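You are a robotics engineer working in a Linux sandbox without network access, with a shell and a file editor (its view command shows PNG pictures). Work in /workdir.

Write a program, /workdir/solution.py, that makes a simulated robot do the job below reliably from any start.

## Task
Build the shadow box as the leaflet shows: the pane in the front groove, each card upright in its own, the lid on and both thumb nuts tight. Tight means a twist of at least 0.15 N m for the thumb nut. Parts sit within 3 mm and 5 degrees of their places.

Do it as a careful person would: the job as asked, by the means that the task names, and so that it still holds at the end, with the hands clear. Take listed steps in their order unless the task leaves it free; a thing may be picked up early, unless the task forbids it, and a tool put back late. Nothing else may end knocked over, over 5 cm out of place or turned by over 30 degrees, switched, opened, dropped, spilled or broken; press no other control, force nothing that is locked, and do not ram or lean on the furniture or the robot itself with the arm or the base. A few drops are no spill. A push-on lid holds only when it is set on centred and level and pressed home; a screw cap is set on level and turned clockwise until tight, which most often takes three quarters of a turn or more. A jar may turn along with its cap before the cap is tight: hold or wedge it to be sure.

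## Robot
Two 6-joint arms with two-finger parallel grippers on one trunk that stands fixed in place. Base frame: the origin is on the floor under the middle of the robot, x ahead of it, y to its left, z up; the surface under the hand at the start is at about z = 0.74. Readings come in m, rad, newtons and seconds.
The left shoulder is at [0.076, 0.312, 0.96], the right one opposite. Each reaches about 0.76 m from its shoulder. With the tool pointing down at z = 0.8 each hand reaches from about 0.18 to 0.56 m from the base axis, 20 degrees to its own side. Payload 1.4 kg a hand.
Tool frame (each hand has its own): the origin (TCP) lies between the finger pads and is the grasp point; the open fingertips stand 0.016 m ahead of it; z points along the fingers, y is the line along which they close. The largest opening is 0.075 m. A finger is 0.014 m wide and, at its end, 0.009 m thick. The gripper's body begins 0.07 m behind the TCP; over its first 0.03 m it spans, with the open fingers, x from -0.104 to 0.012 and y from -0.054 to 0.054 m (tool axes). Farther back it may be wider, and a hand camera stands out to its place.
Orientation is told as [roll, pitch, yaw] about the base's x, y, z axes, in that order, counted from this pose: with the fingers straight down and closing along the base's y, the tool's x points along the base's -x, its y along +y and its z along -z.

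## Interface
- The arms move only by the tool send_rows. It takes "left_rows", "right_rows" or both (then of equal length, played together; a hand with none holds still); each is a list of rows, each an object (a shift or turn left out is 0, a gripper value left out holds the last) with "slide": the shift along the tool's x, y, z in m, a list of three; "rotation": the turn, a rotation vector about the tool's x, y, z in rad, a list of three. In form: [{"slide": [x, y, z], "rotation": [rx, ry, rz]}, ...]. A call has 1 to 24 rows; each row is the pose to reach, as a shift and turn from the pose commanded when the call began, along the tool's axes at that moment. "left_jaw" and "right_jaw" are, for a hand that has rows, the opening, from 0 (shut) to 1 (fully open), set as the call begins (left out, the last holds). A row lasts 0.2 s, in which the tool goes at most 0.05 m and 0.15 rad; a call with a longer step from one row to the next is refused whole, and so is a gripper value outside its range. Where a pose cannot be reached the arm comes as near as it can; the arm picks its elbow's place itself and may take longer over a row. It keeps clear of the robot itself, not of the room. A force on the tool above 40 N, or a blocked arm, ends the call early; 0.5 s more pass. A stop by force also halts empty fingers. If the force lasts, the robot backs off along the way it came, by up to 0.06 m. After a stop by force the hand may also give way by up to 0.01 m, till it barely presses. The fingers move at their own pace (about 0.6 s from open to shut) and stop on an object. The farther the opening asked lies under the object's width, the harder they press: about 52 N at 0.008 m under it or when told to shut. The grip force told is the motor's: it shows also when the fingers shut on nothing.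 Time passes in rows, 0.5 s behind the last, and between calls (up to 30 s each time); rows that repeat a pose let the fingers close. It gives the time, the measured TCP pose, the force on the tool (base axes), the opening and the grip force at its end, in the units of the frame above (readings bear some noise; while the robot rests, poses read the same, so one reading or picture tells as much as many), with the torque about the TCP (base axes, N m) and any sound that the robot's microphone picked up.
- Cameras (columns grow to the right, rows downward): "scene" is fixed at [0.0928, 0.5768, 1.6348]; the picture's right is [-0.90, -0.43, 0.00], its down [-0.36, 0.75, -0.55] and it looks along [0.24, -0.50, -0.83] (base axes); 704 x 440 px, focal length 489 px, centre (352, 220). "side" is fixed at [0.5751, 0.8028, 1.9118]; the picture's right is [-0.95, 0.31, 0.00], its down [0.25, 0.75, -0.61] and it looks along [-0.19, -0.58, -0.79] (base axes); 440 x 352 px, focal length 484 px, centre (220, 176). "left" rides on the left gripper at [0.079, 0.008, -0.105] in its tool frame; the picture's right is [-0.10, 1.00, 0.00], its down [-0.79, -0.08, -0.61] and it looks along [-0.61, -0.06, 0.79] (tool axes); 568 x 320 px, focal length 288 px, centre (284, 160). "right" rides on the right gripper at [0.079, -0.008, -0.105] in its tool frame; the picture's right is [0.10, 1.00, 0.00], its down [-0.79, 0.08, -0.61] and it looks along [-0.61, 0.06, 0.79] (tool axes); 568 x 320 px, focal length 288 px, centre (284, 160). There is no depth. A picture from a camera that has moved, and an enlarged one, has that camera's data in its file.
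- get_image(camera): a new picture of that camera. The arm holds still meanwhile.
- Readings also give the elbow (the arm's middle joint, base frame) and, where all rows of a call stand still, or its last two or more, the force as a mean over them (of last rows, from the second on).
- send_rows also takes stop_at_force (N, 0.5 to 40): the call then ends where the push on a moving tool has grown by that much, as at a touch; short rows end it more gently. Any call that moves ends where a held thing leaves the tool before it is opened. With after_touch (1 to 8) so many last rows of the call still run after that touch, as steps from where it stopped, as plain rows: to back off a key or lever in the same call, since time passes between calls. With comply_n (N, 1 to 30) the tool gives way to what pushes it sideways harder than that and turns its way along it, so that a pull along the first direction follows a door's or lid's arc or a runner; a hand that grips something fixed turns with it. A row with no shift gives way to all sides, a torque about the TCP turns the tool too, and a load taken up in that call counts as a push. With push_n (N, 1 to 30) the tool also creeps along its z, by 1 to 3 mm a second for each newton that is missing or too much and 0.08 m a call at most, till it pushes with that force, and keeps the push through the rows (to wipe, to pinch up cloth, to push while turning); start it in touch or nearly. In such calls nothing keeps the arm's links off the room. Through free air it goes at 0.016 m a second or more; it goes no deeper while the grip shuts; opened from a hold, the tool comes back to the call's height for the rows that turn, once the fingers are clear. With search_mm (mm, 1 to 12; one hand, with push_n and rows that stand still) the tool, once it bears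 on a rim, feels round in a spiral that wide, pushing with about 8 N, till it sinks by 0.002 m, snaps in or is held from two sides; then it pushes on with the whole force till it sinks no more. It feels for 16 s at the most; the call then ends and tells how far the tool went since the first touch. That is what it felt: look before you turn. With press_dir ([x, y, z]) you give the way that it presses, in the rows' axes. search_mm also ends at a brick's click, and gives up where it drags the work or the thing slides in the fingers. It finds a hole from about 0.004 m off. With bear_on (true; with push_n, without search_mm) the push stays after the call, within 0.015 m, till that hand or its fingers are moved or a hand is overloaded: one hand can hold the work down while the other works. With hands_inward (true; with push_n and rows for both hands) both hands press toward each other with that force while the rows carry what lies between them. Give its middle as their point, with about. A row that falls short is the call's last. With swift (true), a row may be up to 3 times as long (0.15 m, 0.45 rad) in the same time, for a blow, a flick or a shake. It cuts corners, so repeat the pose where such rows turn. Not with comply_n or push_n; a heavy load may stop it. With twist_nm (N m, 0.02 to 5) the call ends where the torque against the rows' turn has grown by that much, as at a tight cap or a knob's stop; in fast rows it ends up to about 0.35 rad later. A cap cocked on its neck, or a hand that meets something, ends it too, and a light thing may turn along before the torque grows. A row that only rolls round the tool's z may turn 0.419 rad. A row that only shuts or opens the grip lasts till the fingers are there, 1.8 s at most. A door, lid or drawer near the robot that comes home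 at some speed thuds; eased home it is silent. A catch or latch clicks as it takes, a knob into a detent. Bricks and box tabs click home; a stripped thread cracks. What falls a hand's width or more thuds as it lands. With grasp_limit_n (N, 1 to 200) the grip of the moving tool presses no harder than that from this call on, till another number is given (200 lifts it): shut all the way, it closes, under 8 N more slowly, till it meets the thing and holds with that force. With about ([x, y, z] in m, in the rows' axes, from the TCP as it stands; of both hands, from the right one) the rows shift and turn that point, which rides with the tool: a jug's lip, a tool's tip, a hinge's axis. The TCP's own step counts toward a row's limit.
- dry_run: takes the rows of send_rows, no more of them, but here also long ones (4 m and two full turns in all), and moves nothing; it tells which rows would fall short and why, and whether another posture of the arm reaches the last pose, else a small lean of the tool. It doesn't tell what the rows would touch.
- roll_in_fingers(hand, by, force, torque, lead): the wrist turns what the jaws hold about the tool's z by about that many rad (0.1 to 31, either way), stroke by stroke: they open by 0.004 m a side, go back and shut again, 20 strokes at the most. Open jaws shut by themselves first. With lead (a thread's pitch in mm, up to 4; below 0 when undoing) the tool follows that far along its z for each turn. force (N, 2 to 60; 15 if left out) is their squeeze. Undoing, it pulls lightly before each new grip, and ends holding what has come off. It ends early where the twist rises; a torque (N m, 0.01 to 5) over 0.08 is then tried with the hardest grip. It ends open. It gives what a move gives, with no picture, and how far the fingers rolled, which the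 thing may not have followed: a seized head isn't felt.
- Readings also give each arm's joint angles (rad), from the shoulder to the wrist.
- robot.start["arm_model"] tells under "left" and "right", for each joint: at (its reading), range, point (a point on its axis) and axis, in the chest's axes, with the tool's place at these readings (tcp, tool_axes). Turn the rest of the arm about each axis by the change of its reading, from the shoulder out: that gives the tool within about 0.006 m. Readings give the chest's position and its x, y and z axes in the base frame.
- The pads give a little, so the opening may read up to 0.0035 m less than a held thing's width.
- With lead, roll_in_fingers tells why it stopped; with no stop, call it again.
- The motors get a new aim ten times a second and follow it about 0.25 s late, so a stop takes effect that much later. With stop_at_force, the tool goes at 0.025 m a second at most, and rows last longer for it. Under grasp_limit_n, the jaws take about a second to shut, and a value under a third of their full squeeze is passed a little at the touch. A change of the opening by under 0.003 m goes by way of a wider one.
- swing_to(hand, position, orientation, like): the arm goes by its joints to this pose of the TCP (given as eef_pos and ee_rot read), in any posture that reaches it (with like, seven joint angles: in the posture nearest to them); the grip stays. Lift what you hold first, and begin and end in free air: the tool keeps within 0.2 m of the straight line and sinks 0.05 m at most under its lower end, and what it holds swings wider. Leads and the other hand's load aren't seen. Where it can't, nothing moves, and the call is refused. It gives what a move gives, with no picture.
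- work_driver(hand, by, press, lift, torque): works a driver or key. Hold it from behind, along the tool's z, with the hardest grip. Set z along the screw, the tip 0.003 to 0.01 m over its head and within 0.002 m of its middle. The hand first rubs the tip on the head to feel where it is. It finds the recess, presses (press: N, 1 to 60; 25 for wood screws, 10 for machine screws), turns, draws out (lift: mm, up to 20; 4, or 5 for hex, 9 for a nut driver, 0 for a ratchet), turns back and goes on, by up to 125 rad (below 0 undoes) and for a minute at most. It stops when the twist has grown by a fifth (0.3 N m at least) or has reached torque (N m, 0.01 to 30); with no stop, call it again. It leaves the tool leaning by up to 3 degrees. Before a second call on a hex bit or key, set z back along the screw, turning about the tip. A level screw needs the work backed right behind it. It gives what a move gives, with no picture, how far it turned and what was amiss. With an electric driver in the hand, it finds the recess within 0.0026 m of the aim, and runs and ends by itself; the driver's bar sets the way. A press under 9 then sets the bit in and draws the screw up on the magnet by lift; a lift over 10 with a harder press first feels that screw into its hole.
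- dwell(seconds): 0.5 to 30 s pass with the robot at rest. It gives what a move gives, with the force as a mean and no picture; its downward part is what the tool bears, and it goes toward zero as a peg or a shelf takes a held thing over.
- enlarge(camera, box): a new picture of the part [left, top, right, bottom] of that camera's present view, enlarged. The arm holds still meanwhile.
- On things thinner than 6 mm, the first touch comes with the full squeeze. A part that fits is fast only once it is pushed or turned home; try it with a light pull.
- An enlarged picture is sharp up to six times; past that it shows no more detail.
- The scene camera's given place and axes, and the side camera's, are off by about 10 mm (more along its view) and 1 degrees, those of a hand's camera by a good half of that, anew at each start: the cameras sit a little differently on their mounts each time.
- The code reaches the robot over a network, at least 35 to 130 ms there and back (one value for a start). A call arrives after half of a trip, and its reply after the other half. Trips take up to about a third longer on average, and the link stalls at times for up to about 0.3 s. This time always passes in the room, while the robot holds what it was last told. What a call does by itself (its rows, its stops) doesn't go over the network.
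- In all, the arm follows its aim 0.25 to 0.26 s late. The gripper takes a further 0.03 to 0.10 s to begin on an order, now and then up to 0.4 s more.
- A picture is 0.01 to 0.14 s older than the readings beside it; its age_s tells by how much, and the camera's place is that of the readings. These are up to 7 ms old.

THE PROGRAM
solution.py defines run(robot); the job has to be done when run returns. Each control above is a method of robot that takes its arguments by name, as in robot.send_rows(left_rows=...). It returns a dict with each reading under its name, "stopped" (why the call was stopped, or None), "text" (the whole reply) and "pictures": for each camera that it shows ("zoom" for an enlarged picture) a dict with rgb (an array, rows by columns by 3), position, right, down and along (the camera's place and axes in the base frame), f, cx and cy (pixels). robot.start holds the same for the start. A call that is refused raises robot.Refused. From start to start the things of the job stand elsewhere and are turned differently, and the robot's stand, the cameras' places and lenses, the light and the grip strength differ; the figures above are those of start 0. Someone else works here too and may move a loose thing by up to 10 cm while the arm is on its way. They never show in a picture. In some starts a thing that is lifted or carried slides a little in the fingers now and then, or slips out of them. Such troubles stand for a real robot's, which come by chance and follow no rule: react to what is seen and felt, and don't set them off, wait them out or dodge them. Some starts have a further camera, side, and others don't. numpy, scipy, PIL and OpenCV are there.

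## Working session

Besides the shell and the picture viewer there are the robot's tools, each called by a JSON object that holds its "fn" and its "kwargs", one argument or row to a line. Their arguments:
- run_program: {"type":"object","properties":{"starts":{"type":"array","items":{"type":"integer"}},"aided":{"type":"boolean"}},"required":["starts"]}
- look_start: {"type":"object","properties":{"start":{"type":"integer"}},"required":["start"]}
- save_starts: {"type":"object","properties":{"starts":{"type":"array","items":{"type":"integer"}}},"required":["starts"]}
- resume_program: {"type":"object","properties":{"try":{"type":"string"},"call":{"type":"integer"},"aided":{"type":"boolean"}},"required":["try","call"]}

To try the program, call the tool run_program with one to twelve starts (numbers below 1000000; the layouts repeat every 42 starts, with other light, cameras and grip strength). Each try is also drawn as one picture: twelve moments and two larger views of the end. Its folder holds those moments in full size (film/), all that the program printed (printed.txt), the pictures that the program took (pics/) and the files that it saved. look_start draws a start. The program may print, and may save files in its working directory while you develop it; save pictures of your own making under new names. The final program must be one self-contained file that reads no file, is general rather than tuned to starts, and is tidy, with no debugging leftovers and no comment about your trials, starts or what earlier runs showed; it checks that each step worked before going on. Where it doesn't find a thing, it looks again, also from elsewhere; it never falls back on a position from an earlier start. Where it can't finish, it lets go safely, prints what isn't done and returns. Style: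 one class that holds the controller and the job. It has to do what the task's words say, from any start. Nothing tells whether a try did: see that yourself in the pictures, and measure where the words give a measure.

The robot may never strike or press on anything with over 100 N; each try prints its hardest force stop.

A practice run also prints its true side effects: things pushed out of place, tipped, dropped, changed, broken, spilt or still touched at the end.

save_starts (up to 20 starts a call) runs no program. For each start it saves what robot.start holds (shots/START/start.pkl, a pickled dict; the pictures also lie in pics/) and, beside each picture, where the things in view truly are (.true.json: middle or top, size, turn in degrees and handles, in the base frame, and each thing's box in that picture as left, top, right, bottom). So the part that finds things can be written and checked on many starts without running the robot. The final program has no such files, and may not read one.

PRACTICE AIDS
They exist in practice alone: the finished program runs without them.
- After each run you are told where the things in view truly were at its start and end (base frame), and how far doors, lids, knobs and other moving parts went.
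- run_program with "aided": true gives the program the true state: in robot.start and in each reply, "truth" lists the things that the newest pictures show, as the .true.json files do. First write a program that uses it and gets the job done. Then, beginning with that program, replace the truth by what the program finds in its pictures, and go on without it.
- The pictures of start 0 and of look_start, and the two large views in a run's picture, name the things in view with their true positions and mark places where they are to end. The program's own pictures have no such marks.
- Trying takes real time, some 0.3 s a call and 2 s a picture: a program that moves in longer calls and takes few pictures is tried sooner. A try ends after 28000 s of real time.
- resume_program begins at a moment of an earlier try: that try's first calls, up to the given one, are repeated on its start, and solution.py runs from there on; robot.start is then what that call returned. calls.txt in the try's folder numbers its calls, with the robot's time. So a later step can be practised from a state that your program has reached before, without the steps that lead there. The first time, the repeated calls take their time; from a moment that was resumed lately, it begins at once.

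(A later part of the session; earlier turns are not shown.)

```bash
cd /workdir; cat src/f_space.py src/g_motion.py src/i_plan.py
```

```text
# ---------------------------------------------------------------- free space

def slab(xs, ys, zs):
    return SAME, *np.array([xs, ys, zs]).T


def blocks_of(things):
    return [(pose, low, high) for shape, pose in things for low, high in shape.bounds]


def padded(blocks):
    return [(pose, low - 0.015, high + 0.015) for pose, low, high in blocks]


def moved_balls(pose, balls):
    centres = apply(pose, balls[:, :3])
    return np.concatenate([centres, np.broadcast_to(balls[:, 3:], centres.shape[:-1] + (1,))], -1)


def clearance(balls, blocks):
    """For each set of balls, the least distance to the blocks (below zero: inside one); 0.1 m at most."""
    least, balls = np.full(balls.shape[:-2], 0.1), np.float32(balls)
    for pose, low, high in blocks:
        local = (balls[..., :3] - np.float32(apply(pose, (low + high) / 2))) @ np.float32(pose[:3, :3])
        x, y, z = np.moveaxis(abs(local) - np.float32(high - low) / 2, -1, 0)
        outside = np.sqrt(np.maximum(x, 0) ** 2 + np.maximum(y, 0) ** 2 + np.maximum(z, 0) ** 2)
        inside = np.minimum(np.maximum(np.maximum(x, y), z), 0)
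        least = np.minimum(least, (outside + inside - balls[..., 3]).min(-1, initial=0.1))
    return least


def in_sight(eyes, marks, blocks):
    """For each eye, the share of the marks that the blocks do not hide from it."""
    lines = marks[:, None] + (eyes[:, None, None] - marks[:, None]) * np.linspace(0.03, 0.8, 20)[:, None]
    return (clearance(np.concatenate([lines, 0 * lines[..., :1]], -1), blocks) > 0).mean(1)


def arm_balls(hand, joints, opening, load=()):
    links = link_poses(hand, joints)
    sets = [(links[link], shape.balls) for link, shape in ARM] + [(links[2], finger_balls(opening))]
    sets += [(links[2] @ offset, shape.balls) for shape, offset in load]
    return np.concatenate([moved_balls(*pair) for pair in sets], -2)


JOINT_LEVERS = np.array([0.45, 0.5, 0.4, 0.27, 0.2, 0.14])
PARKS = grid((-0.5, -0.25, 0, 0.25), (-0.45, -0.25), (0.9, 1.3, 1.6, 1.9), (1.0, 1.4), (np.pi / 2,), (0,))
DETOURS = grid((0,), (0, -0.12, -0.26, -0.5), (-0.2, 0, 0.25), (-0.25, 0, 0.2), (0,), (0,))


def joint_line(start, goal, step):
    return np.linspace(start, goal, 2 + int(joint_way(start, goal) / step))


def joint_way(a, b):
    return np.linalg.norm((a - b) * JOINT_LEVERS, axis=-1)


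def find_route(start, goal, space, wanted):
    """Corners of a short way through joint space that keeps its distance; space gives that distance."""
    vias = np.vstack([end + DETOURS for end in (start, goal, (start + goal) / 2)])
    vias = vias[((vias > JOINT_LOW + 0.05) & (vias < JOINT_HIGH - 0.05)).all(1)]
    nodes = np.vstack([start, goal, vias[space(vias) > 0.4 * wanted]])
    cost = joint_way(nodes[:, None], nodes) + 0.03
    tried = set()
    while True:
        before, corners = dijkstra(cost, indices=0, return_predecessors=True)[1], [1]
        while corners[0]:
            corners.insert(0, before[corners[0]])
        fresh = [leg for leg in zip(corners, corners[1:]) if leg not in tried]
        if not fresh:
            return nodes[corners]
        for leg in fresh:
            room = space(joint_line(*nodes[list(leg)], 0.012))
            cost[leg] += 0.03 * np.sum(np.maximum(1 - room / wanted, 0) ** 2 + 30 * (room < 0))
            tried.add(leg)


# ---------------------------------------------------------------- the controller and the job

EASY, AMPLE = 0.12, 0.25
HOVER = 0.055
LIFT = shift(z=np.array([0, 0.032]))
UPRIGHT = np.array([30 * MM, 30 * MM, 3 * MM, 0.8 * DEG, 0.8 * DEG, 10 * DEG])
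BETWEEN_HANDS = np.array([3 * MM] * 3 + [1 * DEG] * 3)
IN_FINGERS = np.array([6 * MM, 0.4 * MM, 6 * MM, 0.7 * DEG, 6 * DEG, 0.7 * DEG])
ON_SEAT = np.array([1.5 * MM, 1.5 * MM, 8 * MM, 1.5 * DEG, 3 * DEG, 1 * DEG])
ANY_WAY = np.array([20 * MM] * 3 + [5 * DEG] * 3)
# Where a hand looks over the table from: ahead, to its own side (m), its lean backward and its turn inward (degrees).
OVERVIEWS = ((0.2, 0.2, 7, 0), (0.36, 0.2, -3, 0), (0.28, 0.3, 0, 70), (0.3, 0.12, 0, -60), (0.2, 0.1, 3, 0))


class Stuck(Exception):
    """A step that cannot be done as things stand."""


class Slipped(Stuck):
    """A thing has left the fingers."""

    def __init__(self, hand, name):
        super().__init__(f'the {name} slipped out of the {hand} hand')
        self.hand, self.name = hand, name


class ShadowBoxBuilder:
    def __init__(self, robot):
        self.robot = robot
        self.now = robot.start
        self.offsets = {hand: np.zeros(6) for hand in SIDE}
        self.aim = {hand: self.joints(hand) for hand in SIDE}
        self.sag = {hand: np.zeros(6) for hand in SIDE}
        self.gains = {name: white_balance(picture) for name, picture in robot.start['pictures'].items()}
        self.mount = {hand: inverse(self.tool(hand)) @ camera_pose(robot.start['pictures'][hand]) for hand in SIDE}
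        self.things, self.homes, self.taken, self.done = {}, {}, {}, []
        self.table_edge = self.watched = self.mismatch = None
        self.room = [slab((-1, 2), (-2, 2), (0, TABLE)), slab((-0.2, 0.16), (-0.43, 0.43), (0, 0.865)),
                     slab((-0.2, 0.0), (-0.06, 0.06), (0, 2))]
        self.unseen = [slab((0, 2), (-2, 2), (0, 0.89)), slab((0.61, 2), (-2, 2), (0, 1.03)),
                       slab((-1, 2), (-2, -0.44), (0, 2))]

    # ------------------------------------------------------------ where things are

    def put(self, name, pose, on=None, shape=None):
        """Notes a thing's pose, and the thing or hand that it rides on."""
        shape = shape or (self.things[name].shape if name in self.things else SHAPES[name])
        self.things[name] = SimpleNamespace(shape=shape, on=on, offset=step_pose(step_between(self.pose(on), pose)))

    def pose(self, name):
        if name is None:
            return SAME
        if name in SIDE:
            return self.tool(name)
        return self.pose(self.things[name].on) @ self.things[name].offset

    def family(self, name):
        """A thing and all that rides on it."""
        riders = [rider for other, thing in self.things.items() if thing.on == name for rider in self.family(other)]
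        return riders if name in SIDE else [name] + riders

    def free_hands(self):
        return [hand for hand in SIDE if not self.family(hand)]

    def parts(self, name):
        back = inverse(self.pose(name))
        return [(self.things[part].shape, back @ self.pose(part)) for part in self.family(name)]

    def placed(self, without=()):
        return [(thing.shape, self.pose(name)) for name, thing in self.things.items() if name not in without]

    def fixtures(self):
        """Blocks round the table, the trunk, the wall and the leaflet."""
        blocks = self.room + self.unseen
        if 'leaflet' in self.things:
            board = self.pose('leaflet') @ turn(x=-20 * DEG)
            blocks.append((board, np.array([-0.26, -0.01, 0]), np.array([0.26, 0.2, 0.29])))
        return blocks

    def obstacles(self, without=()):
        """Blocks round the fixtures (the table comes first) and the things, but for those named."""
        return self.fixtures() + blocks_of(self.placed([*without, 'leaflet']))

    # ------------------------------------------------------------ moving

    def joints(self, hand):
        return np.delete(self.now[hand + '_joint angles'], 2) + self.offsets[hand]

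    def tool(self, hand):
        return link_poses(hand, self.joints(hand))[2]

    def opening(self, hand):
        return max(self.now[hand + '_grip_width'], 0.0)

    def arm(self, hand):
        return arm_parts(hand, self.joints(hand), self.opening(hand))

    def reach(self, hand, tools):
        """Joint angles for tool poses, and the room that the motors have left there."""
        joints, room = joints_for(hand, tools)
        motors = joints - self.offsets[hand]
        return joints, np.minimum(room + 0.05, np.minimum(motors - JOINT_LOW, JOINT_HIGH - motors).min(-1))

    def space(self, hand, opening=None, without=(), also=()):
        """A function that tells the clearance of this arm and its load at given joint angles."""
        blocks = self.obstacles([*without, *self.family(hand)]) + list(also)
        blocks += padded(blocks_of(self.arm(OTHER[hand])))
        opening, load = self.opening(hand) if opening is None else opening, self.parts(hand)
        return lambda joints: clearance(arm_balls(hand, joints, opening, load), blocks)

    def play(self, hand, path, opening=None, **options):
        """Commands the arm along motor angles, one row for each. False if it was stopped."""
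        motors = within_range(path)
        if opening is not None:
            options[hand + '_jaw'] = float(np.clip(opening / WIDEST, 0, 1))
        for first in range(0, len(motors), 24):
            origin = link_poses(hand, self.aim[hand])[2]
            steps = [step_between(origin, pose) for pose in link_poses(hand, motors[first:first + 24])[2]]
            options[hand + '_rows'] = [{'slide': s[:3].tolist(), 'rotation': s[3:].tolist()} for s in steps]
            try:
                self.now = self.robot.send_rows(**options)
            except self.robot.Refused:
                return False
            self.aim[hand] = motors[first:first + 24][-1]
            stopped = self.now['stopped'] or 'out of reach' in self.now['text']
            if stopped or 'push_n' in options:
                self.aim[hand] = self.joints(hand) - self.offsets[hand]
            if self.family(hand) and ('left the tool' in self.now['text'] or self.opening(hand) < 0.7 * MM):
                name = self.family(hand)[0]
                self.put(name, self.pose(name))
                raise Slipped(hand, name)
            if stopped:
                return False
        lag = np.clip(self.aim[hand] + self.offsets[hand] - self.joints(hand), -0.06, 0.06)
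        self.sag[hand] += 0.35 * (lag - self.sag[hand])
        return True

    def paced(self, hand, path, step):
        """Motor angles that take the soft arm along a dense path in joint space, in rows no longer than the step."""
        path = path - self.offsets[hand] + self.sag[hand]
        path = within_range(path + np.linspace(1, 0, len(path))[:, None] ** 2 * (self.aim[hand] - path[0]))
        tools = link_poses(hand, path)[2]
        moves = inverse(tools[:-1]) @ tools[1:]
        lengths = np.maximum(np.linalg.norm(moves[:, :3, 3], axis=1) / step,
                             Rotation.from_matrix(moves[:, :3, :3]).magnitude() / min(0.125, 5 * step))
        way = np.r_[0, np.cumsum(lengths + 1e-9)]
        marks = np.linspace(0, way[-1], 1 + int(np.ceil(way[-1])))[1:]
        return np.array([np.interp(marks, way, column) for column in path.T]).T

    def slide(self, hand, goal, step=0.015, **options):
        """Moves the tool straight to the goal."""
        path = joints_for(hand, along(self.tool(hand), goal, np.linspace(0, 1, 30)))[0]
        return self.play(hand, self.paced(hand, path, step), **options)

    def settle(self, hand, goal, within=1.5 * MM, **options):
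        """Corrects the aim till the soft arm rests at the goal."""
        for _ in range(4):
            distance, angle = gap(self.tool(hand), goal)
            if distance < within and angle < 7 * within:
                break
            if not self.slide(hand, goal, **options):
                return False
        return True

    def route(self, hand, joints, opening=None, wanted=0.03):
        """A dense way through joint space to these angles, and whether it is free."""
        space = self.space(hand, max(opening or 0, self.opening(hand)))
        corners = find_route(self.joints(hand), joints, space, wanted)
        path = np.vstack([joint_line(a, b, 0.004) for a, b in zip(corners, corners[1:])])
        room = space(path)
        return path, room.min() > min(room[0], room[-1], 0.012) - 0.003

    def travel(self, hand, goal, opening=None, step=0.035):
        """Takes the arm through free space to the tool pose. Where it is stopped, it backs off and gives a wider berth."""
        joints, room = self.reach(hand, goal)
        for wanted in (0.03, 0.055, 0.08) if room > -0.05 else ():
            path = self.route(hand, joints, opening, wanted)[0]
            if self.play(hand, self.paced(hand, path, step), opening) or gap(self.tool(hand), goal)[0] < 0.02:
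                return True
            back = path[joint_way(path, self.joints(hand)).argmin()::-1][:15]
            if len(back) < 4 or not self.play(hand, self.paced(hand, back, 0.015)):
                self.rise(hand, 0.03)
        return False

    def raised(self, hand, tool, height):
        """The tool pose lifted as far toward that height as the arm reaches; at full stretch it leans toward the shoulder."""
        inward = shoulder(hand)[:2, 3] - tool[:2, 3]
        slant, up = grid((0, 0.08, 0.16), np.linspace(0, height, 25)).T
        goals = shift(*np.outer(inward / np.linalg.norm(inward), slant * up), up) @ tool
        room = self.reach(hand, goals)[1]
        return goals[np.argmax(np.where(room >= min(0.08, room[0]), up - 0.1 * slant, -1))]

    def rise(self, hand, height, **options):
        return self.slide(hand, self.raised(hand, self.tool(hand), height), **options)

    def feel_down(self, hand):
        """Bears down on a rim and feels round till what is held sinks in."""
        self.play(hand, [self.aim[hand]] * 6, push_n=8, search_mm=4, press_dir=(-self.tool(hand)[2, :3]).tolist())

    def set_jaws(self, hand, opening, **options):
        self.play(hand, [self.aim[hand]] * 3, opening, **options)

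    def keep_out(self, hand, postures):
        """Blocks round the arm and its load at these joint angles."""
        parts = [part for joints in postures for part in arm_parts(hand, joints, 0.04)]
        parts += [(shape, tool @ offset) for tool in link_poses(hand, postures)[2] for shape, offset in self.parts(hand)]
        return padded([(pose, shape.low, shape.high) for shape, pose in parts])

    def park(self, hand, keep_out=()):
        """Draws the arm back to its own side, as clear of these blocks as can be."""
        postures = PARKS + self.offsets[hand]
        free = np.minimum(self.space(hand, WIDEST, also=keep_out)(postures), 0.05)
        room = np.minimum(self.reach(hand, link_poses(hand, postures)[2])[1], 0.1)
        best = np.argmax(free + 0.3 * room - 0.02 * joint_way(postures, self.joints(hand)))
        self.travel(hand, link_poses(hand, postures[best])[2], None if self.family(hand) else WIDEST)

    def make_way(self, hand, tools):
        """Parks the other arm if it is near the way that this one has to take through these tool poses."""
        other, stops = OTHER[hand], np.vstack([self.joints(hand), joints_for(hand, np.array(tools))[0]])
        keep_out = self.keep_out(hand, np.vstack([joint_line(a, b, 0.07)[1:] for a, b in zip(stops, stops[1:])]))
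        if clearance(arm_balls(other, self.joints(other), WIDEST), keep_out) < 0.025:
            self.park(other, keep_out)

    # ------------------------------------------------------------ planning

    def ease(self, hand, poses, moves, grips):
        """For each pose of a thing and each grip, the least room that the arm has, and leaves the other, in these moves."""
        tools = [(poses @ move)[..., None, :, :] @ grips for move in moves]
        wrist = tools[-1][..., :2, :] @ inverse(WRIST_TO_TCP)[:, 3]
        apart = np.linalg.norm(wrist - shoulder(OTHER[hand])[:2, 3], axis=-1)
        return np.min([np.clip(2.5 * (apart - 0.27), 0.04, AMPLE), *(self.reach(hand, tool)[1] for tool in tools)], axis=0)

    def pick_merits(self, hand, name):
        """How well each grip suits for taking the thing when its turn has come, the box aside."""
        kind, pose = KINDS[name], self.pose(name)
        tools, trunk = pose @ kind.grips, self.room[1:2]
        joints = joints_for(hand, tools)[0]
        balls, as_read = (arm_balls(hand, angles, kind.opening) for angles in (joints, joints - self.offsets[hand]))
        things = blocks_of(self.placed(['leaflet', *self.family('box'), *STEPS[:STEPS.index(name) + 1]]))
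        merits = np.min([self.ease(hand, pose, LIFT, kind.grips), 20 * clearance(balls, things),
                         10 * clearance(balls, self.fixtures()[2:]) - 0.04, 8 * clearance(as_read, trunk) + 0.05,
                         12 * clearance(as_read[:, -len(finger_balls(0)):], trunk) - 0.1], axis=0)
        eyes = (shift(z=HOVER) @ tools @ self.mount[hand])[:, :3, 3]
        return merits + 0.05 * in_sight(eyes, pose[None, :3, 3], trunk)

    def merits(self, hand, name, boxes, picks):
        """For each pose of the box, seat and grip: how well the hand can bring the thing to that seat."""
        kind, usable = KINDS[name], np.flatnonzero(picks > 0.02)
        balls = arm_balls(hand, joints_for(hand, self.pose(name) @ kind.grips[usable])[0], kind.opening)
        balls = balls[:, (balls[..., 2] - balls[..., 3] < TABLE + STUD_TOP * MM + 0.02).any(0)]
        apart = np.array([clearance(balls, [(box, *BOX_BOUNDS)]) for box in boxes])
        taking = np.minimum(picks[usable], 20 * apart + 0.05)
        seats = boxes[:, None] @ kind.seats
        if name in NUTS:
            by_tilt = self.ease(hand, seats, kind.moves, kind.grips[:len(NUT_TILTS)])
            placing = np.minimum(by_tilt, by_tilt[..., :1])[..., usable % len(NUT_TILTS)]
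        else:
            placing = self.ease(hand, seats, kind.moves, kind.grips[usable])
        merits = np.full((len(boxes), len(kind.seats), len(picks)), -1.0, np.float32)
        merits[..., usable] = np.minimum(placing, taking[:, None]) - kind.awkward[usable]
        return merits

    def options(self, name):
        """For each hand, seat and grip: how well the thing can be brought to its place as things stand."""
        return np.array([self.merits(hand, name, self.pose('box')[None], self.pick_merits(hand, name))[0] for hand in SIDE])

    def choose(self, name, failures):
        """The best hand and grip for a thing, and the seats open to it. A nut leaves the other one a stud that suits."""
        table, seats = self.options(name), KINDS[name].seats
        if name in NUTS:
            ends = seats[:, 0, 3] > 0
            if name == NUTS[0]:
                second = self.options(NUTS[1])
                end = max((False, True), key=lambda e: min(table[:, ends == e].max(), second[:, ends != e].max() + 0.02))
            else:
                end = self.things[NUTS[0]].offset[0, 3] < 0
            table, seats = table[:, ends == end], seats[ends == end]
        if table.max() < -0.15:
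            raise Stuck(f'the {name} or its place is out of reach')
        for hand, grip in failures:
            table[list(SIDE).index(hand), :, [gap(grip, other)[1] < 0.1 for other in KINDS[name].grips]] -= 0.08
        hand, _, grip = np.unravel_index(table.argmax(), table.shape)
        return list(SIDE)[hand], KINDS[name].grips[grip], seats

    def box_merits(self, boxes):
        """How well all that is still to be done can be done with the box at these poses."""
        tasks = {}
        for name in STEPS[len(self.done):]:
            picks = {hand: self.pick_merits(hand, name) for hand in SIDE}
            short = max(EASY + 0.05 - max(map(np.max, picks.values())), 0)
            best = np.max([self.merits(hand, name, boxes, picks[hand] + short).max(2) for hand in SIDE], axis=0)
            tasks[name] = best.reshape(len(boxes), 2, -1).max(2)
        nuts = [tasks.pop(name) for name in NUTS if name in tasks]
        merits = [task.max(1) for task in tasks.values()] + [np.minimum(nuts[0], nuts[-1][:, ::-1]).max(1)]
        return 0.8 * np.min(merits, axis=0) + 0.2 * np.mean(merits, axis=0)

    def holder_merits(self, name, poses):
        """How well the farthest sheet can be lifted from the holder at these poses."""
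        sheet = [sheet for sheet in HOLDERS[name] if self.things[sheet].on == name][-1]
        kind, places = KINDS[sheet], poses @ self.things[sheet].offset
        return np.max([(self.ease(hand, places, LIFT, kind.grips) - kind.awkward).max(1) for hand in SIDE], axis=0) + 0.05

    def plan_shove(self, name, targets, merits_of):
        """The hand, grip and target with which sliding a thing over the table gains the most; None if it gains nothing."""
        kind, start, blocks = KINDS[name], level(self.pose(name)), self.obstacles(self.family(name))[1:]
        points = np.vstack([apply(offset, shape.points) for shape, offset in self.parts(name)])
        outline = np.c_[points[spread_out(points * [1, 1, 0.2], 150)], np.zeros(150)]
        margin = min(12 * MM, clearance(moved_balls(start, outline), blocks) - 2 * MM)
        there = moved_balls(targets, outline)
        targets = targets[(clearance(there, blocks) > margin) & (there[..., 0].min(1) > self.table_edge - 0.01)]
        effort = np.linalg.norm(targets[:, :3, 3] - start[:3, 3], axis=1) + 0.06 * abs(wrap(yaw_of(targets) - yaw_of(start)))
        gains = merits_of(targets) - merits_of(start[None]) - 0.15 * effort
        for index in np.argsort(-gains)[:(gains > 0.01).sum()]:
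            way = along(start, targets[index], np.linspace(0, 1, 12))
            if clearance(moved_balls(way, outline), blocks).min() < margin:
                continue
            options = []
            for hand in self.free_hands():
                merits = np.minimum(self.ease(hand, way, LIFT[:1], kind.grips).min(0),
                                    self.ease(hand, start, LIFT, kind.grips)) - kind.awkward
                for grip in np.argsort(-merits)[:min((merits > 0.03).sum(), 6)]:
                    joints = joints_for(hand, way @ kind.grips[grip])[0]
                    if abs(np.diff(joints, axis=0)).max() < 0.5 and clearance(arm_balls(hand, joints, kind.opening), blocks).min() > 0.01:
                        options.append((merits[grip], hand, grip))
            if options:
                _, hand, grip = max(options)
                return hand, kind.grips[grip], targets[index]
        return None

    def plan_box(self):
        if not self.done and self.box_merits(self.pose('box')[None])[0] < EASY:
            places = grid(np.arange(0.26, 0.47, 0.02), np.arange(-0.18, 0.11, 0.02), np.arange(0, 360, 15) * DEG)
            return self.plan_shove('box', standing(*places.T), self.box_merits)
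        return None

    def plan_holder(self, name):
        if self.family(name)[1:] and self.holder_merits(name, self.pose(name)[None])[0] < (0.03 if self.done else EASY):
            targets = self.poses_near(self.homes[name], 0.044, 5.5 * MM, np.linspace(-25, 25, 11) * DEG)
            targets = targets[np.linalg.norm(targets[:, :3, 3] - self.homes[name][:3, 3], axis=1) < 44.5 * MM]
            return self.plan_shove(name, targets, lambda poses: self.holder_merits(name, poses))
        return None
```

```bash
cd /workdir; grep -n "==" runs/034_start64/log.txt | tail -5; awk '/== second nut/{f=1} f' runs/034_start64/log.txt | cut -c1-190 | head -90
```

```text
320:255   413s ==  before snow real 1033s cpu 174s
360:282   448s ==  before pane real 1090s cpu 184s
401:312   495s ==  before lid real 1164s cpu 193s
432:336   530s ==  before first nut real 1213s cpu 201s
528:456   804s ==  before second nut real 1498s cpu 232s
```

```bash
cd /workdir; sed -n '528,640p' runs/034_start64/log.txt | cut -c1-200
```

```text
456   804s ==  before second nut real 1498s cpu 232s
456   804s GRASP second nut right [6 0 18] tilt 23
457   811s     travel r [0.178 -0.270 0.814] left [-2.3 1.9 2.2] room 0.21 free 5 w 44.4
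458   811s   find second nut [458] share 0.00 n 0 [-5.8 0.1 -1.1][-0.1 0.1 -0.0] 0.0s
458   811s   find second nut [458] share 0.00 n 0 [-4.0 0.3 0.0][0.0 0.0 0.0] 0.1s
458   811s   find second nut [458] share 0.00 n 0 [-4.0 0.3 -1.1][-0.1 0.1 -0.0] 0.1s
458   811s   find second nut [458] share 0.00 n 0 [-4.0 0.3 -1.1][-0.1 0.1 -0.0] 0.0s
458   811s   SEEK second nut False
458   811s HUNT second nut
459   815s     travel l [0.200 0.200 1.000] left [1.5 -0.4 0.3] room 0.03 free 100 w 75.0
462   819s     travel r [0.200 -0.200 1.000] left [0.6 5.2 0.4] room 0.09 free 100 w 74.9
464   819s   find second nut [461, 464] share 0.87 n 22 [-1.9 0.8 -1.0][-0.1 0.1 -0.1] 0.3s
464   819s   find second nut [461] share 0.00 n 0 [-1.9 0.8 -1.0][-0.1 0.1 -0.1] 0.0s
464   819s   find second nut [464] share 0.87 n 22 [-1.9 0.8 -1.0][-0.1 0.1 -0.1] 0.0s
464   819s   SEEK second nut True
465   822s     travel r [0.176 -0.269 0.813] left [-2.0 -6.0 0.4] room 0.19 free 3 w 43.9
466   824s     slide r [-2.0 -6.0 -30.6] left [0.3 -3.1 1.0][-0.2 -0.3 -0.3] F [-0.6 0.2 0.4] w 43.9
467   826s     slide r [-0.5 -3.1 -24.8] left [-0.9 -1.5 0.4][-0.3 -0.3 -0.1] F [2.2 -1.6 8.2] w 44.0
468   827s   grasped True w 24.3
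469   830s     slide r [0.0 0.0 130.0] left [3.7 1.8 -2.0][-0.2 0.7 0.0] F [2.1 0.8 -1.0] w 24.3
470   833s     travel r [0.345 -0.183 0.928] left [-0.6 -0.9 0.2] room 0.26 free 33 w 24.3
471   837s     travel l [0.200 0.072 0.963] left [-3.7 -3.4 -0.0] room 0.47 free 63 w 75.0
474   837s   find box [473] share 0.60 n 453 [-3.1 2.7 -0.2][0.1 0.8 -0.2] 0.5s
474   837s   find box [474] share 0.44 n 139 [-1.8 4.1 -0.2][0.3 0.1 -0.0] 0.3s
474   837s   find right [474, 473] share 0.49 n 51 [6.4 0.0 -0.8][-0.1 -4.1 -0.0] 0.1s
474   837s   ALIGN True [-2.6 -4.2 44.9][-0.7 -5.0 -0.4] mid believed [-3.2 -4.1 44.8] true [-3.8 -4.0 45.0] tilt 1
475   841s     slide r [-4.7 3.9 -32.6] left [0.4 -0.6 0.7][0.1 0.5 0.6] F [-0.9 -0.5 0.7] w 24.3
476   841s     slide r [0.7 -0.6 -0.5] left [0.8 -0.5 -0.2][-0.0 0.0 0.2] F [-0.7 -0.8 -0.4] w 24.3
478   841s   find box [477] share 0.58 n 369 [-0.9 -1.1 0.5][-0.3 0.7 -0.1] 0.6s
478   841s   find box [478] share 0.59 n 149 [0.4 0.9 0.6][-0.1 0.1 0.1] 0.4s
478   841s   find right [478, 477] share 0.68 n 57 [1.7 -0.2 -2.3][0.1 -0.8 -0.1] 0.2s
478   841s   ALIGN True [-0.5 -0.5 14.8][0.1 -1.1 0.2] mid believed [-0.6 -0.5 14.8] true [-1.4 -0.2 12.0] tilt 5
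479   844s   ! send_rows | stopped in row 3 (right hand): the force on the tool changed by as much as was asked; the commanded pose now lies on the row's line, as far along as the tool got
479   844s     slide r [-0.6 0.7 -12.0] left [-6.4 0.7 7.8][-0.5 0.0 0.1] F [0.4 0.7 1.5] w 24.3
481   844s   find box [480] share 0.59 n 363 [-1.4 -2.6 -0.2][-0.2 0.6 -0.2] 0.6s
481   844s   find box [481] share 0.62 n 153 [-1.1 -0.6 0.3][0.0 -0.1 -0.1] 0.4s
481   844s   find right [481, 480] share 0.65 n 58 [0.5 -0.0 -0.6][-0.1 -0.5 -0.1] 0.2s
481   844s   ALIGN True [-0.4 -0.9 13.5][-0.2 -0.5 0.5] mid believed [-0.4 -0.8 13.5] true [-0.4 -0.3 10.0] tilt 6
482   864s   ! send_rows | the right tool went since the first touch: [-0.0012, 0.0006, -0.003]
484   864s   find box [483] share 0.59 n 355 [0.3 -1.9 -0.5][-0.2 0.7 -0.3] 0.7s
484   864s   find box [484] share 0.60 n 149 [2.6 -1.1 -0.1][0.4 -0.2 -0.2] 0.3s
484   864s   find right [484, 483] share 0.71 n 61 [0.3 0.0 0.2][0.0 0.1 0.0] 0.1s
484   864s   ALIGN True [-0.1 0.8 9.1][2.9 -1.6 0.6] mid believed [-0.3 0.5 9.1] true [-0.8 -0.6 6.0] tilt 2
485   867s     slide r [0.0 0.0 20.9] left [12.5 11.9 -5.7][-2.9 3.1 -0.6] F [-0.4 0.4 -1.5] w 24.6
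486   867s   find box [486] share 0.56 n 394 [-2.3 -0.8 -0.4][-0.5 0.9 -0.0] 0.6s
487   868s     travel r [0.342 -0.176 0.922] left [-10.4 -10.9 9.5] room 0.21 free 13 w 24.6
488   871s     travel l [0.181 -0.039 0.951] left [-0.6 -1.2 0.4] room 0.37 free 29 w 75.0
491   872s   find box [490] share 0.56 n 341 [-0.2 -0.3 -0.2][-0.3 -0.2 0.3] 0.6s
491   872s   find box [491] share 0.57 n 123 [-0.1 1.4 0.5][-0.3 -0.3 0.0] 0.4s
491   872s   find right [491, 490] share 0.59 n 52 [-0.3 0.1 0.5][0.0 2.1 0.0] 0.2s
491   872s   ALIGN True [10.9 -14.0 32.2][-2.2 -1.3 0.8] mid believed [10.8 -13.8 32.2] true [11.0 -14.7 29.0] tilt 4
492   875s     slide r [-12.7 -11.5 -19.4] left [9.8 13.8 1.5][-3.4 2.2 -1.0] F [-1.8 3.9 7.7] w 24.6
493   876s     slide r [-13.2 -10.6 2.0] left [9.4 14.0 1.1][-3.5 2.3 -1.1] F [-0.2 5.1 7.5] w 24.6
494   877s     slide r [-13.5 -10.1 2.1] left [9.4 13.8 1.3][-3.3 2.3 -1.2] F [-1.4 1.5 8.7] w 24.6
495   877s     slide r [-13.2 -10.1 2.0] left [9.8 12.9 0.9][-3.7 2.0 -1.2] F [1.4 6.4 13.1] w 24.6
496   878s     slide r [-12.3 -10.2 2.5] left [9.6 12.9 0.3][-3.5 2.0 -1.2] F [-1.7 4.1 12.3] w 24.6
498   878s   find box [497] share 0.54 n 292 [0.8 -2.6 -1.7][-0.2 0.1 0.4] 0.6s
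498   878s   find box [498] share 0.61 n 122 [-1.4 -0.2 -1.3][-0.2 -0.5 -0.1] 0.5s
498   878s   find right [498, 497] share 0.61 n 55 [-0.6 0.1 0.9][-0.0 -3.9 0.1] 0.2s
498   878s   ALIGN True [12.6 -15.0 9.8][-3.4 -5.7 0.8] mid believed [11.9 -14.6 9.8] true [11.9 -15.8 9.0] tilt 6
499   881s     slide r [-13.3 -12.3 2.1] left [9.7 13.2 3.5][-3.3 2.7 -1.0] F [-2.8 7.3 19.8] w 24.6
500   882s     slide r [-12.5 -11.2 0.7] left [9.5 12.8 2.9][-3.6 2.4 -1.3] F [-0.5 10.9 22.5] w 24.6
501   883s     slide r [-12.2 -10.7 1.1] left [9.7 13.0 2.8][-3.4 2.1 -1.3] F [-3.9 10.7 24.8] w 24.6
502   884s     slide r [-12.3 -10.8 1.4] left [10.4 11.8 1.3][-3.4 2.1 -1.3] F [-3.2 11.8 26.2] w 24.6
503   884s     slide r [-11.2 -10.6 3.1] left [10.3 11.8 -0.2][-3.2 2.3 -1.6] F [-3.9 11.7 26.0] w 24.6
505   884s   find box [504] share 0.59 n 278 [1.6 -1.7 -0.9][-0.0 0.5 0.4] 0.5s
505   884s   find box [505] share 0.43 n 84 [-2.2 1.6 -1.0][-0.2 -0.5 -0.1] 0.4s
505   884s   find right [505, 504] share 0.63 n 67 [0.7 -0.1 -1.2][0.1 2.7 -0.0] 0.2s
505   884s   ALIGN True [11.1 -16.2 11.4][-3.3 0.9 0.5] mid believed [11.2 -15.8 11.4] true [11.9 -15.8 12.0] tilt 7
506   887s     slide r [-14.7 -12.3 1.5] left [13.3 13.6 -2.1][-3.8 2.5 -2.0] F [-2.4 12.0 29.0] w 24.6
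507   888s     slide r [-13.5 -11.9 6.4] left [13.2 13.4 -2.3][-4.0 2.6 -2.1] F [-2.9 12.6 27.1] w 24.6
508   888s     slide r [-13.4 -11.7 6.5] left [13.4 13.7 -2.5][-3.8 3.1 -2.1] F [-5.1 11.2 28.5] w 24.6
509   889s     slide r [-13.6 -11.9 6.7] left [13.4 13.7 -2.5][-3.8 3.1 -2.1] F [-5.0 10.9 29.0] w 24.6
510   890s     slide r [-13.6 -11.9 6.7] left [13.4 13.7 -2.5][-3.8 3.1 -2.1] F [-3.1 10.6 28.9] w 24.6
512   890s   find box [511] share 0.58 n 267 [3.1 -3.7 0.9][0.3 1.1 0.5] 0.6s
512   890s   find box [512] share 0.44 n 85 [-0.8 0.8 0.1][-0.3 0.1 0.2] 0.5s
512   890s   find right [512, 511] share 0.64 n 69 [0.2 -0.0 -0.2][0.0 1.5 0.0] 0.2s
512   890s   ALIGN True [11.1 -16.3 5.9][-4.2 -1.9 -0.2] mid believed [10.9 -15.8 5.9] true [12.0 -14.8 7.0] tilt 9
513   893s     slide r [-14.8 -11.9 6.5] left [13.7 13.9 -4.6][-3.5 3.3 -2.2] F [-3.5 10.0 27.6] w 24.6
514   894s     slide r [-14.0 -11.5 8.5] left [13.7 13.9 -4.6][-3.5 3.3 -2.2] F [-3.4 9.4 28.2] w 24.6
515   894s     slide r [-14.0 -11.5 8.5] left [14.3 14.2 -4.5][-3.9 3.7 -2.4] F [-2.0 10.9 26.7] w 24.6
516   895s     slide r [-14.4 -12.2 8.4] left [14.1 14.0 -4.5][-3.7 3.5 -2.3] F [-2.7 8.6 28.2] w 24.6
517   896s     slide r [-14.1 -12.0 8.4] left [13.9 14.5 -4.0][-3.5 3.4 -2.2] F [-3.7 9.4 27.6] w 24.6
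519   896s   find box [518] share 0.59 n 273 [3.9 -4.5 1.0][0.4 1.0 0.3] 0.6s
519   896s   find box [519] share 0.38 n 74 [-0.4 0.1 -0.0][-0.1 -0.0 0.1] 0.4s
519   896s   find right [519, 518] share 0.58 n 65 [-0.2 0.0 0.4][-0.0 1.0 0.0] 0.2s
519   896s   ALIGN True [11.6 -16.2 4.3][-4.1 -2.5 -0.5] mid believed [11.3 -15.7 4.2] true [12.0 -14.8 5.0] tilt 9
520   898s     slide r [-14.7 -12.2 8.0] left [14.1 14.8 -3.4][-4.1 3.0 -2.5] F [-0.5 9.1 26.4] w 24.6
521   899s     slide r [-14.9 -12.5 7.1] left [14.1 14.8 -3.4][-4.1 3.0 -2.5] F [-0.9 10.4 25.5] w 24.6
522   900s     slide r [-14.9 -12.5 7.1] left [14.1 14.8 -3.3][-4.2 3.2 -2.4] F [-1.7 9.7 26.0] w 24.6
523   901s     slide r [-14.8 -12.6 7.0] left [13.9 14.8 -4.3][-3.6 3.4 -2.2] F [-3.1 8.5 25.0] w 24.6
524   902s     slide r [-14.9 -12.1 8.0] left [13.9 14.9 -4.3][-3.6 3.4 -2.1] F [-2.8 8.0 24.6] w 24.6
526   902s   find box [525] share 0.58 n 275 [4.2 -4.6 1.3][0.5 1.0 0.3] 0.6s
526   902s   find box [526] share 0.46 n 103 [0.1 -0.2 -0.1][0.0 0.1 0.0] 0.4s
526   902s   find right [526, 525] share 0.64 n 69 [-0.3 0.0 0.4][-0.0 -0.2 0.0] 0.2s
526   902s   ALIGN True [11.6 -16.1 3.6][-4.2 -3.8 -0.3] mid believed [11.1 -15.6 3.6] true [11.9 -15.8 4.0] tilt 10
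527   904s     slide r [-14.5 -11.9 8.4] left [14.5 14.0 -4.8][-3.5 3.4 -1.8] F [-1.3 7.0 25.9] w 24.6
528   905s     slide r [-14.0 -12.5 8.9] left [14.2 14.4 -4.1][-3.9 3.0 -1.9] F [-0.7 7.2 25.8] w 24.6
529   906s     slide r [-14.4 -12.4 8.1] left [14.2 14.4 -4.1][-3.9 3.0 -1.9] F [-1.4 6.3 26.2] w 24.6
530   906s     slide r [-14.4 -12.4 8.1] left [14.2 14.4 -4.1][-3.9 3.0 -1.9] F [-1.3 7.8 25.4] w 24.6
531   907s     slide r [-14.4 -12.4 8.1] left [13.8 14.8 -3.6][-3.9 3.2 -1.9] F [-2.3 9.8 25.9] w 24.6
533   907s   find box [532] share 0.59 n 282 [4.1 -4.4 1.4][0.5 0.9 0.2] 0.5s
533   907s   find box [533] share 0.42 n 84 [-0.2 -0.1 -0.9][0.0 -0.1 -0.0] 0.5s
533   907s   find right [533, 532] share 0.58 n 63 [-0.1 -0.0 0.1][-0.0 -0.7 -0.0] 0.2s
533   907s   ALIGN True [12.1 -16.2 5.0][-4.4 -3.7 0.1] mid believed [11.7 -15.7 4.9] true [11.9 -15.8 5.0] tilt 9
534   910s     slide r [-14.4 -12.4 7.1] left [13.8 14.5 -3.0][-3.8 3.2 -1.8] F [-0.8 7.8 24.9] w 24.6
535   911s     slide r [-14.3 -12.4 7.0] left [13.8 14.5 -3.0][-3.8 3.2 -1.8] F [-1.5 7.7 25.0] w 24.6
536   911s     slide r [-14.3 -12.4 7.0] left [13.8 14.5 -3.0][-3.8 3.2 -1.8] F [-0.7 7.2 24.4] w 24.6
537   912s     slide r [-14.3 -12.4 7.0] left [13.8 14.5 -3.0][-3.8 3.2 -1.8] F [-2.5 7.7 24.8] w 24.6
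538   913s     slide r [-14.3 -12.4 7.0] left [13.8 14.5 -3.0][-3.8 3.2 -1.8] F [-2.5 7.4 26.0] w 24.6
539   914s     slide r [0.0 0.0 24.8] left [8.3 -5.1 -14.6][1.6 1.7 -0.1] F [0.9 0.8 -1.2] w 24.6
540   914s   find box [540] share 0.51 n 278 [4.5 -3.9 2.0][0.7 0.8 0.2] 0.5s
541   917s     travel r [0.343 -0.177 0.922] left [1.1 -4.2 11.9] room 0.24 free 14 w 24.6
```

```bash
cd /workdir; cat tmp/debug.py; cat tmp/main.py; cat tmp/off.py; cat tmp/r1.py
```

```text
# ================= development harness =================
import pickle, time, traceback, os
np.set_printoptions(precision=4, suppress=True, linewidth=170)
TRUE = {'box': 'box frame', 'pane': 'front pane', 'lid': 'frame lid', 'leaflet': 'shadow box leaflet', 'holder': 'card holder', 'nut': 'thumb nut'}
def fmt(a, k=1, d=1): return '[' + ' '.join(f'{x * k:.{d}f}' for x in np.ravel(a)) + ']'
def fstep(a, b):
    s = step_between(a, b); return fmt(s[:3], 1e3) + fmt(s[3:], 1 / DEG)
class Tap:
    def __init__(s, robot):
        s.r, s.start, s.Refused, s.n, s.truth, s.t, s.calls = robot, robot.start, robot.Refused, 0, [], 0, []
    def __getattr__(s, name):
        def call(**kw):
            try: r = getattr(s.r, name)(**kw)
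            except s.Refused as e: log('REFUSED', e); raise
            s.n += 1; s.t = r.get('t', s.t)
            if r.get('pictures'): s.truth = r.get('truth', [])
            s.calls.append((s.n, name, {k: (len(v) if k.endswith('rows') else v) for k, v in kw.items()}, {k: v for k, v in r.items() if k != 'pictures'}))
            if r.get('stopped') or name not in ('send_rows', 'get_image', 'enlarge') or any(w in r['text'] for w in ('out of reach', 'sound', 'heard')) or 'search_mm' in kw:
                log('  !', name, '|', ' '.join(l for l in r['text'].split('\n') if not l.startswith(('left_', 'right_', 't:', 'chest', 'truth')) and 'joints allow' not in l)[:330])
            return r
        return call
LOG = []
def log(*a):
    LOG.append(f'{TAP.n:3d} {TAP.t:5.0f}s ' + ' '.join(str(x) for x in a))
class Debug(ShadowBoxBuilder):
    shots = 0
    def true_of(self, name):
        key = TRUE.get(name.split()[-1], name + ' card'); shape = self.things[name].shape
        mid = apply(self.pose(name), (shape.low + shape.high) / 2)
        c = [t for t in TAP.truth if t['name'] == key]
        if not c: return ''
        t = min(c, key=lambda t: np.linalg.norm(mid - t['centre']))
        return f"err {fmt(mid - t['centre'] + ([0, 0, .0095] if name == 'box' else np.zeros(3)), 1e3)} {wrap(yaw_of(self.pose(name)) / DEG - t['yaw'], 180):.1f} tilt {t.get('tilt')}"
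    def look(self, hand, around=None):
        v = super().look(hand, around); v.n = TAP.n
        return v
    def find(self, name, views, guesses, *a, **kw):
        t = time.process_time(); f = super().find(name, views, guesses, *a, **kw)
        if len(views) <= 2 and not self.unseen[2:3] or len(views) > 2:
            log('  find', name, [v.n for v in views] if len(views) < 4 else len(views), f'share {f.share:.2f} n {f.count:.0f}', fstep(self.pose(name), f.pose) if name in self.things or name in SIDE else '', f'{time.process_time() - t:.1f}s')
            parts = kw.get('parts') or self.parts(name)
            for v in views if len(views) <= 2 else (): self.draw(v, [(s, f.pose @ o) for s, o in parts], name)
        return f
    def draw(self, v, items, tag):
        im = cv2.resize(np.clip(v.image, 0, 255).astype(np.uint8)[:, :, ::-1], None, fx=1.5, fy=1.5, interpolation=cv2.INTER_CUBIC)
        for shape, pose in items:
            e = visible_edges(v, shape, pose, v.blockers + items, False, 900)
            for p, o in zip(e.pixels, e.border): cv2.circle(im, tuple(int(round(x * 16)) for x in ((p + .5) * 1.5 - .5)), 12, (0, 255, 0) if o else (255, 0, 255), -1, cv2.LINE_AA, 4)
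        cv2.imwrite(f'f{v.n:03d}_{tag.replace(" ", "")}.jpg', im)
    def calibrate_joints(self, views, radius):
        r = super().calibrate_joints(views, radius); log('cal', len(r), 'of', len(views), *[fmt(self.offsets[h], 1 / DEG) for h in SIDE]); return r
    def slide(self, hand, goal, *a, **kw):
        t0 = self.tool(hand); r = super().slide(hand, goal, *a, **kw)
        if VERBOSE: log('    slide', hand[0], fmt(goal[:3, 3] - t0[:3, 3], 1e3), 'left', fstep(self.tool(hand), goal), 'F', fmt(self.now[hand + '_ft_force']), f'w {self.opening(hand) * 1e3:.1f}')
        return r
    def travel(self, hand, goal, *a, **kw):
        r = super().travel(hand, goal, *a, **kw)
        if len(self.unseen) < 3: log('    travel' if r else 'TRAVEL FAILED', hand[0], fmt(goal[:3, 3], 1, 3), 'left', fmt(goal[:3, 3] - self.tool(hand)[:3, 3], 1e3), f'room {self.reach(hand, goal)[1]:.2f} free {self.space(hand)(self.joints(hand)) * 1e3:.0f} w {self.opening(hand) * 1e3:.1f}')
        return r
    def grasp(self, hand, name, grip):
        log('GRASP', name, hand, fmt(grip[:3, 3], 1e3, 0), f'tilt {np.degrees(np.arcsin(grip[2, 0])):.0f}'); r = super().grasp(hand, name, grip); log('  grasped', r, f'w {self.opening(hand) * 1e3:.1f}'); return r
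    def shove(self, name, plan):
        log('SHOVE', name, fstep(level(self.pose(name)), plan[2])); super().shove(name, plan); log('  shoved, off', fstep(plan[2], self.pose(name)), self.true_of(name))
    def align(self, hand, name):
        self.save('a'); LOG.pop()
        r = super().align(hand, name); k = KINDS[name]
        seat = min(k.seats, key=lambda s: sum(gap(self.pose('box') @ s, self.pose(name)) * np.array([1, .05])))
        tb = [t for t in TAP.truth if t['name'] == 'box frame']; tn = [t for t in TAP.truth if t['name'] == TRUE.get(name.split()[-1], name + ' card')]; tr = ''
        if tb and tn:
            tn = min(tn, key=lambda t: np.linalg.norm(t['centre'] - self.pose(name)[:3, 3])); B = standing(*tb[0]['centre'][:2], tb[0]['yaw'] * DEG) @ seat
            sh = self.things[name].shape; mid = (sh.low + sh.high) / 2
            tr = 'mid believed ' + fmt(apply(inverse(self.pose('box') @ seat) @ self.pose(name), mid) - mid, 1e3) + ' true ' + fmt(apply(inverse(B), tn['centre']) - mid, 1e3) + f" tilt {tn['tilt']}"
        log('  ALIGN', r, fstep(self.pose('box') @ seat, self.pose(name)), tr); return r
    def inspect(self, hand, name, seat, heights):
        self.save('i'); LOG.pop(); STATES[TAP.n]['args'] = hand, name, seat, heights
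        r = super().inspect(hand, name, seat, heights); log('  INSPECT', name, r and fmt([r.aside, r.low, r.high], 1e3), self.truth_in_box(name, seat)); return r
    def truth_in_box(self, name, seat):
        tb = [t for t in TAP.truth if t['name'] == 'box frame']; tn = [t for t in TAP.truth if t['name'] == TRUE.get(name.split()[-1], name + ' card')]
        if not (tb and tn): return ''
        tn = min(tn, key=lambda t: np.linalg.norm(t['centre'] - self.pose(name)[:3, 3])); B = standing(*tb[0]['centre'][:2], tb[0]['yaw'] * DEG) @ seat
        sh = self.things[name].shape; mid = (sh.low + sh.high) / 2
        return 'true ' + fmt(apply(inverse(B), tn['centre']) - mid, 1e3) + f" yaw {tn['yaw']} tilt {tn['tilt']} box {tb[0]['centre'][:2]} {tb[0]['yaw']}"
    def roll(self, hand, seat, end, *a, **kw):
        r = super().roll(hand, seat, end, *a, **kw)
        if kw: log(f'  roll {r[0]:.2f} {r[1]} w {self.opening(hand) * 1e3:.1f} F', fmt(self.now[hand + '_ft_force']), 'T', fmt(self.now[hand + '_wrist_torque'], 1, 2))
        return r
    def tighten(self, hand, seat, start):
        name = STEPS[len(self.done)]; t = self.truth_in_box(name, seat); t0 = self.tool(hand); r = super().tighten(hand, seat, start); log('  TIGHTEN', r, fstep(t0, self.tool(hand)), t); return r
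    def regrip(self, hand, name, seat, angle):
        super().regrip(hand, name, seat, angle); log('  regrip', fstep(self.round_stud(seat, angle), self.tool(hand)), f'w {self.opening(hand) * 1e3:.1f}', self.truth_in_box(name, seat)); self.save('g'); LOG.pop()
    def hunt(self, name): log('HUNT', name); super().hunt(name)
    def seek(self, name, views):
        r = super().seek(name, views); log('  SEEK', name, r); return r
    def fetch(self, name): self.save('before ' + name); return super().fetch(name)
    def play(self, hand, *a, **kw):
        held = self.family(hand)
        try: return super().play(hand, *a, **kw)
        except Slipped:
            log('SLIPPED', held); self.save('slipped'); TAP.get_image(camera='scene'); log([t for t in TAP.truth if held[0].split()[-1] in t['name']]); raise
    def save(self, tag):
        d = {k: v for k, v in vars(self).items() if k not in ('robot', 'things', 'now', 'replay', 'room')}
        d['things'] = {n: ([k for k, s in ALL.items() if s is t.shape][0], t.on, t.offset) for n, t in self.things.items()}
        STATES[TAP.n] = pickle.loads(pickle.dumps(d)); log('== ', tag, f'real {time.time() - T0:.0f}s cpu {time.process_time():.0f}s')
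    def restore(self, d):
        d = dict(d); d.pop('room', None); self.things = {n: SimpleNamespace(shape=ALL[k], on=on, offset=o) for n, (k, on, o) in d.pop('things').items()}; vars(self).update(d)
    def survey(self):
        if self.things: return
        super().survey(); TAP.get_image(camera='scene')
        for n in self.things:
            if self.things[n].on is None: log(n, fmt(self.pose(n)[:3, 3], 1, 3), f'{yaw_of(self.pose(n)) / DEG:.0f}', self.true_of(n), self.family(n)[1:])
        log('wall', self.unseen[0][2][1]); self.save('survey')
ALL = {**SHAPES, **{'seated ' + k: s for k, s in SEATED.items()}}
STATES = {}; VERBOSE = True; RESUME = None
def run(robot):
    global TAP, T0
    TAP = Tap(robot); T0 = time.time()
    if RESUME:
        folder, call = RESUME; TAP.start = pickle.load(open(f'/workdir/runs/{folder}/start.pkl', 'rb'))
        states, calls = pickle.load(open(f'/workdir/runs/{folder}/dump.pkl', 'rb'))[:2]
        TAP.calls = [c for c in calls if c[0] <= call]; TAP.n = call; STATES.update({k: v for k, v in states.items() if k <= call})
    pickle.dump(dict(TAP.start), open('start.pkl', 'wb'))
    try:
        b = Debug(TAP)
        if RESUME: b.restore(states[max(k for k in states if k <= call)]); b.now = [c[3] for c in TAP.calls if 'left_joint angles' in c[3]][-1]
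        main(b)
    except Exception:
        log(traceback.format_exc()); print(traceback.format_exc()[-600:])
    log(f'end real {time.time() - T0:.0f}s cpu {time.process_time():.0f}s')
    open('log.txt', 'w').write('\n'.join(LOG) + '\n'); pickle.dump((STATES, TAP.calls), open('dump.pkl', 'wb'))
def main(b):
    b.build(); log('DONE', b.done)
"""offline: rebuild builder + views from a run folder"""
import sys, glob, json, pickle, os, time
import numpy as np, cv2
from PIL import Image
src = ''.join(open(f).read() for f in sorted(glob.glob('/workdir/src/*.py'))) + open('/workdir/tmp/debug.py').read()
open('/workdir/tmp/_built.py', 'w').write(src)
exec(compile(src, '/workdir/tmp/_built.py', 'exec'))
def loadpic(path):
    d = json.load(open(path[:-4] + '.json')); d['rgb'] = np.array(Image.open(path).convert('RGB')); return d
class Replay:
    Refused = Exception
    def __init__(s, run):
        s.run = run
        s.states, s.calls = pickle.load(open(run + '/dump.pkl', 'rb'))[:2]
        n = int(run.split('start')[-1])
        pics = sorted(glob.glob(run + '/pics/*.png'))
        s.pics = [p for p in pics if not os.path.basename(p).startswith('000_')]
        if os.path.exists(run + '/start.pkl'): s.start = pickle.load(open(run + '/start.pkl', 'rb'))
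        else: s.start = pickle.load(open(f'/workdir/shots/{n}/start.pkl', 'rb'))
        s.shots = [c for c in s.calls if c[1] in ('get_image', 'enlarge')]
        s.pic_of = {c[0]: p for c, p in zip(s.shots[::-1], s.pics[::-1])}
        s.at = None
    def get_image(s, **kw):
        c = s.at; return {**c[3], 'pictures': {'x': loadpic(s.pic_of[c[0]])}}
    enlarge = get_image
def builder(run):
    global TAP, T0
    r = Replay(run); TAP = Tap(r); T0 = time.time(); b = Debug(TAP); b.replay = r
    return b
def view_at(b, n):
    r = b.replay; c = [c for c in r.shots if c[0] == n][0]; r.at = c; b.now = ([r.start] + [x[3] for x in r.calls if x[0] < n and 'left_joint angles' in x[3]])[-1]; TAP.n = n - 1
    return b.look(c[2]['camera'])
def all_views(b, upto=10 ** 9):
    return [view_at(b, c[0]) for c in b.replay.shots if c[2]['camera'] in SIDE and c[0] <= upto]
def overlay(v, items, k=1.5):
    im = cv2.resize(np.clip(v.image, 0, 255).astype(np.uint8)[:, :, ::-1], None, fx=k, fy=k, interpolation=cv2.INTER_CUBIC)
    for shape, pose in items:
        e = visible_edges(v, shape, pose, v.arms + items, False, 900)
        for p, o in zip(e.pixels, e.border): cv2.circle(im, tuple(int(round(x * 16)) for x in ((p + .5) * k - .5)), 12, (0, 255, 0) if o else (255, 0, 255), -1, cv2.LINE_AA, 4)
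    return im
def sheet(ims, cols, path='/workdir/tmp/a.png'):
    h, w = ims[0].shape[:2]; ims = [cv2.resize(i, (w, h)) for i in ims]
    ims = ims + [np.zeros_like(ims[0])] * (-len(ims) % cols)
    cv2.imwrite(path, np.vstack([np.hstack(ims[i:i + cols]) for i in range(0, len(ims), cols)]))
def flush():
    print('\n'.join(LOG)); LOG.clear()
def calibrated(s, run=None):
    b = builder(run or f'/workdir/runs/009_start{s}'); views = all_views(b)[:12]
    b.restore(pickle.load(open(f'/workdir/tmp/cal{s}.pkl', 'rb'))); b.aim_views(views)
    TAP.truth = [t for c in b.replay.shots for t in c[3].get('truth', [])]
    return b, views
RESUME = ('019_start11', 398)
def main(b):
    b.build(); log('DONE', b.done)
```

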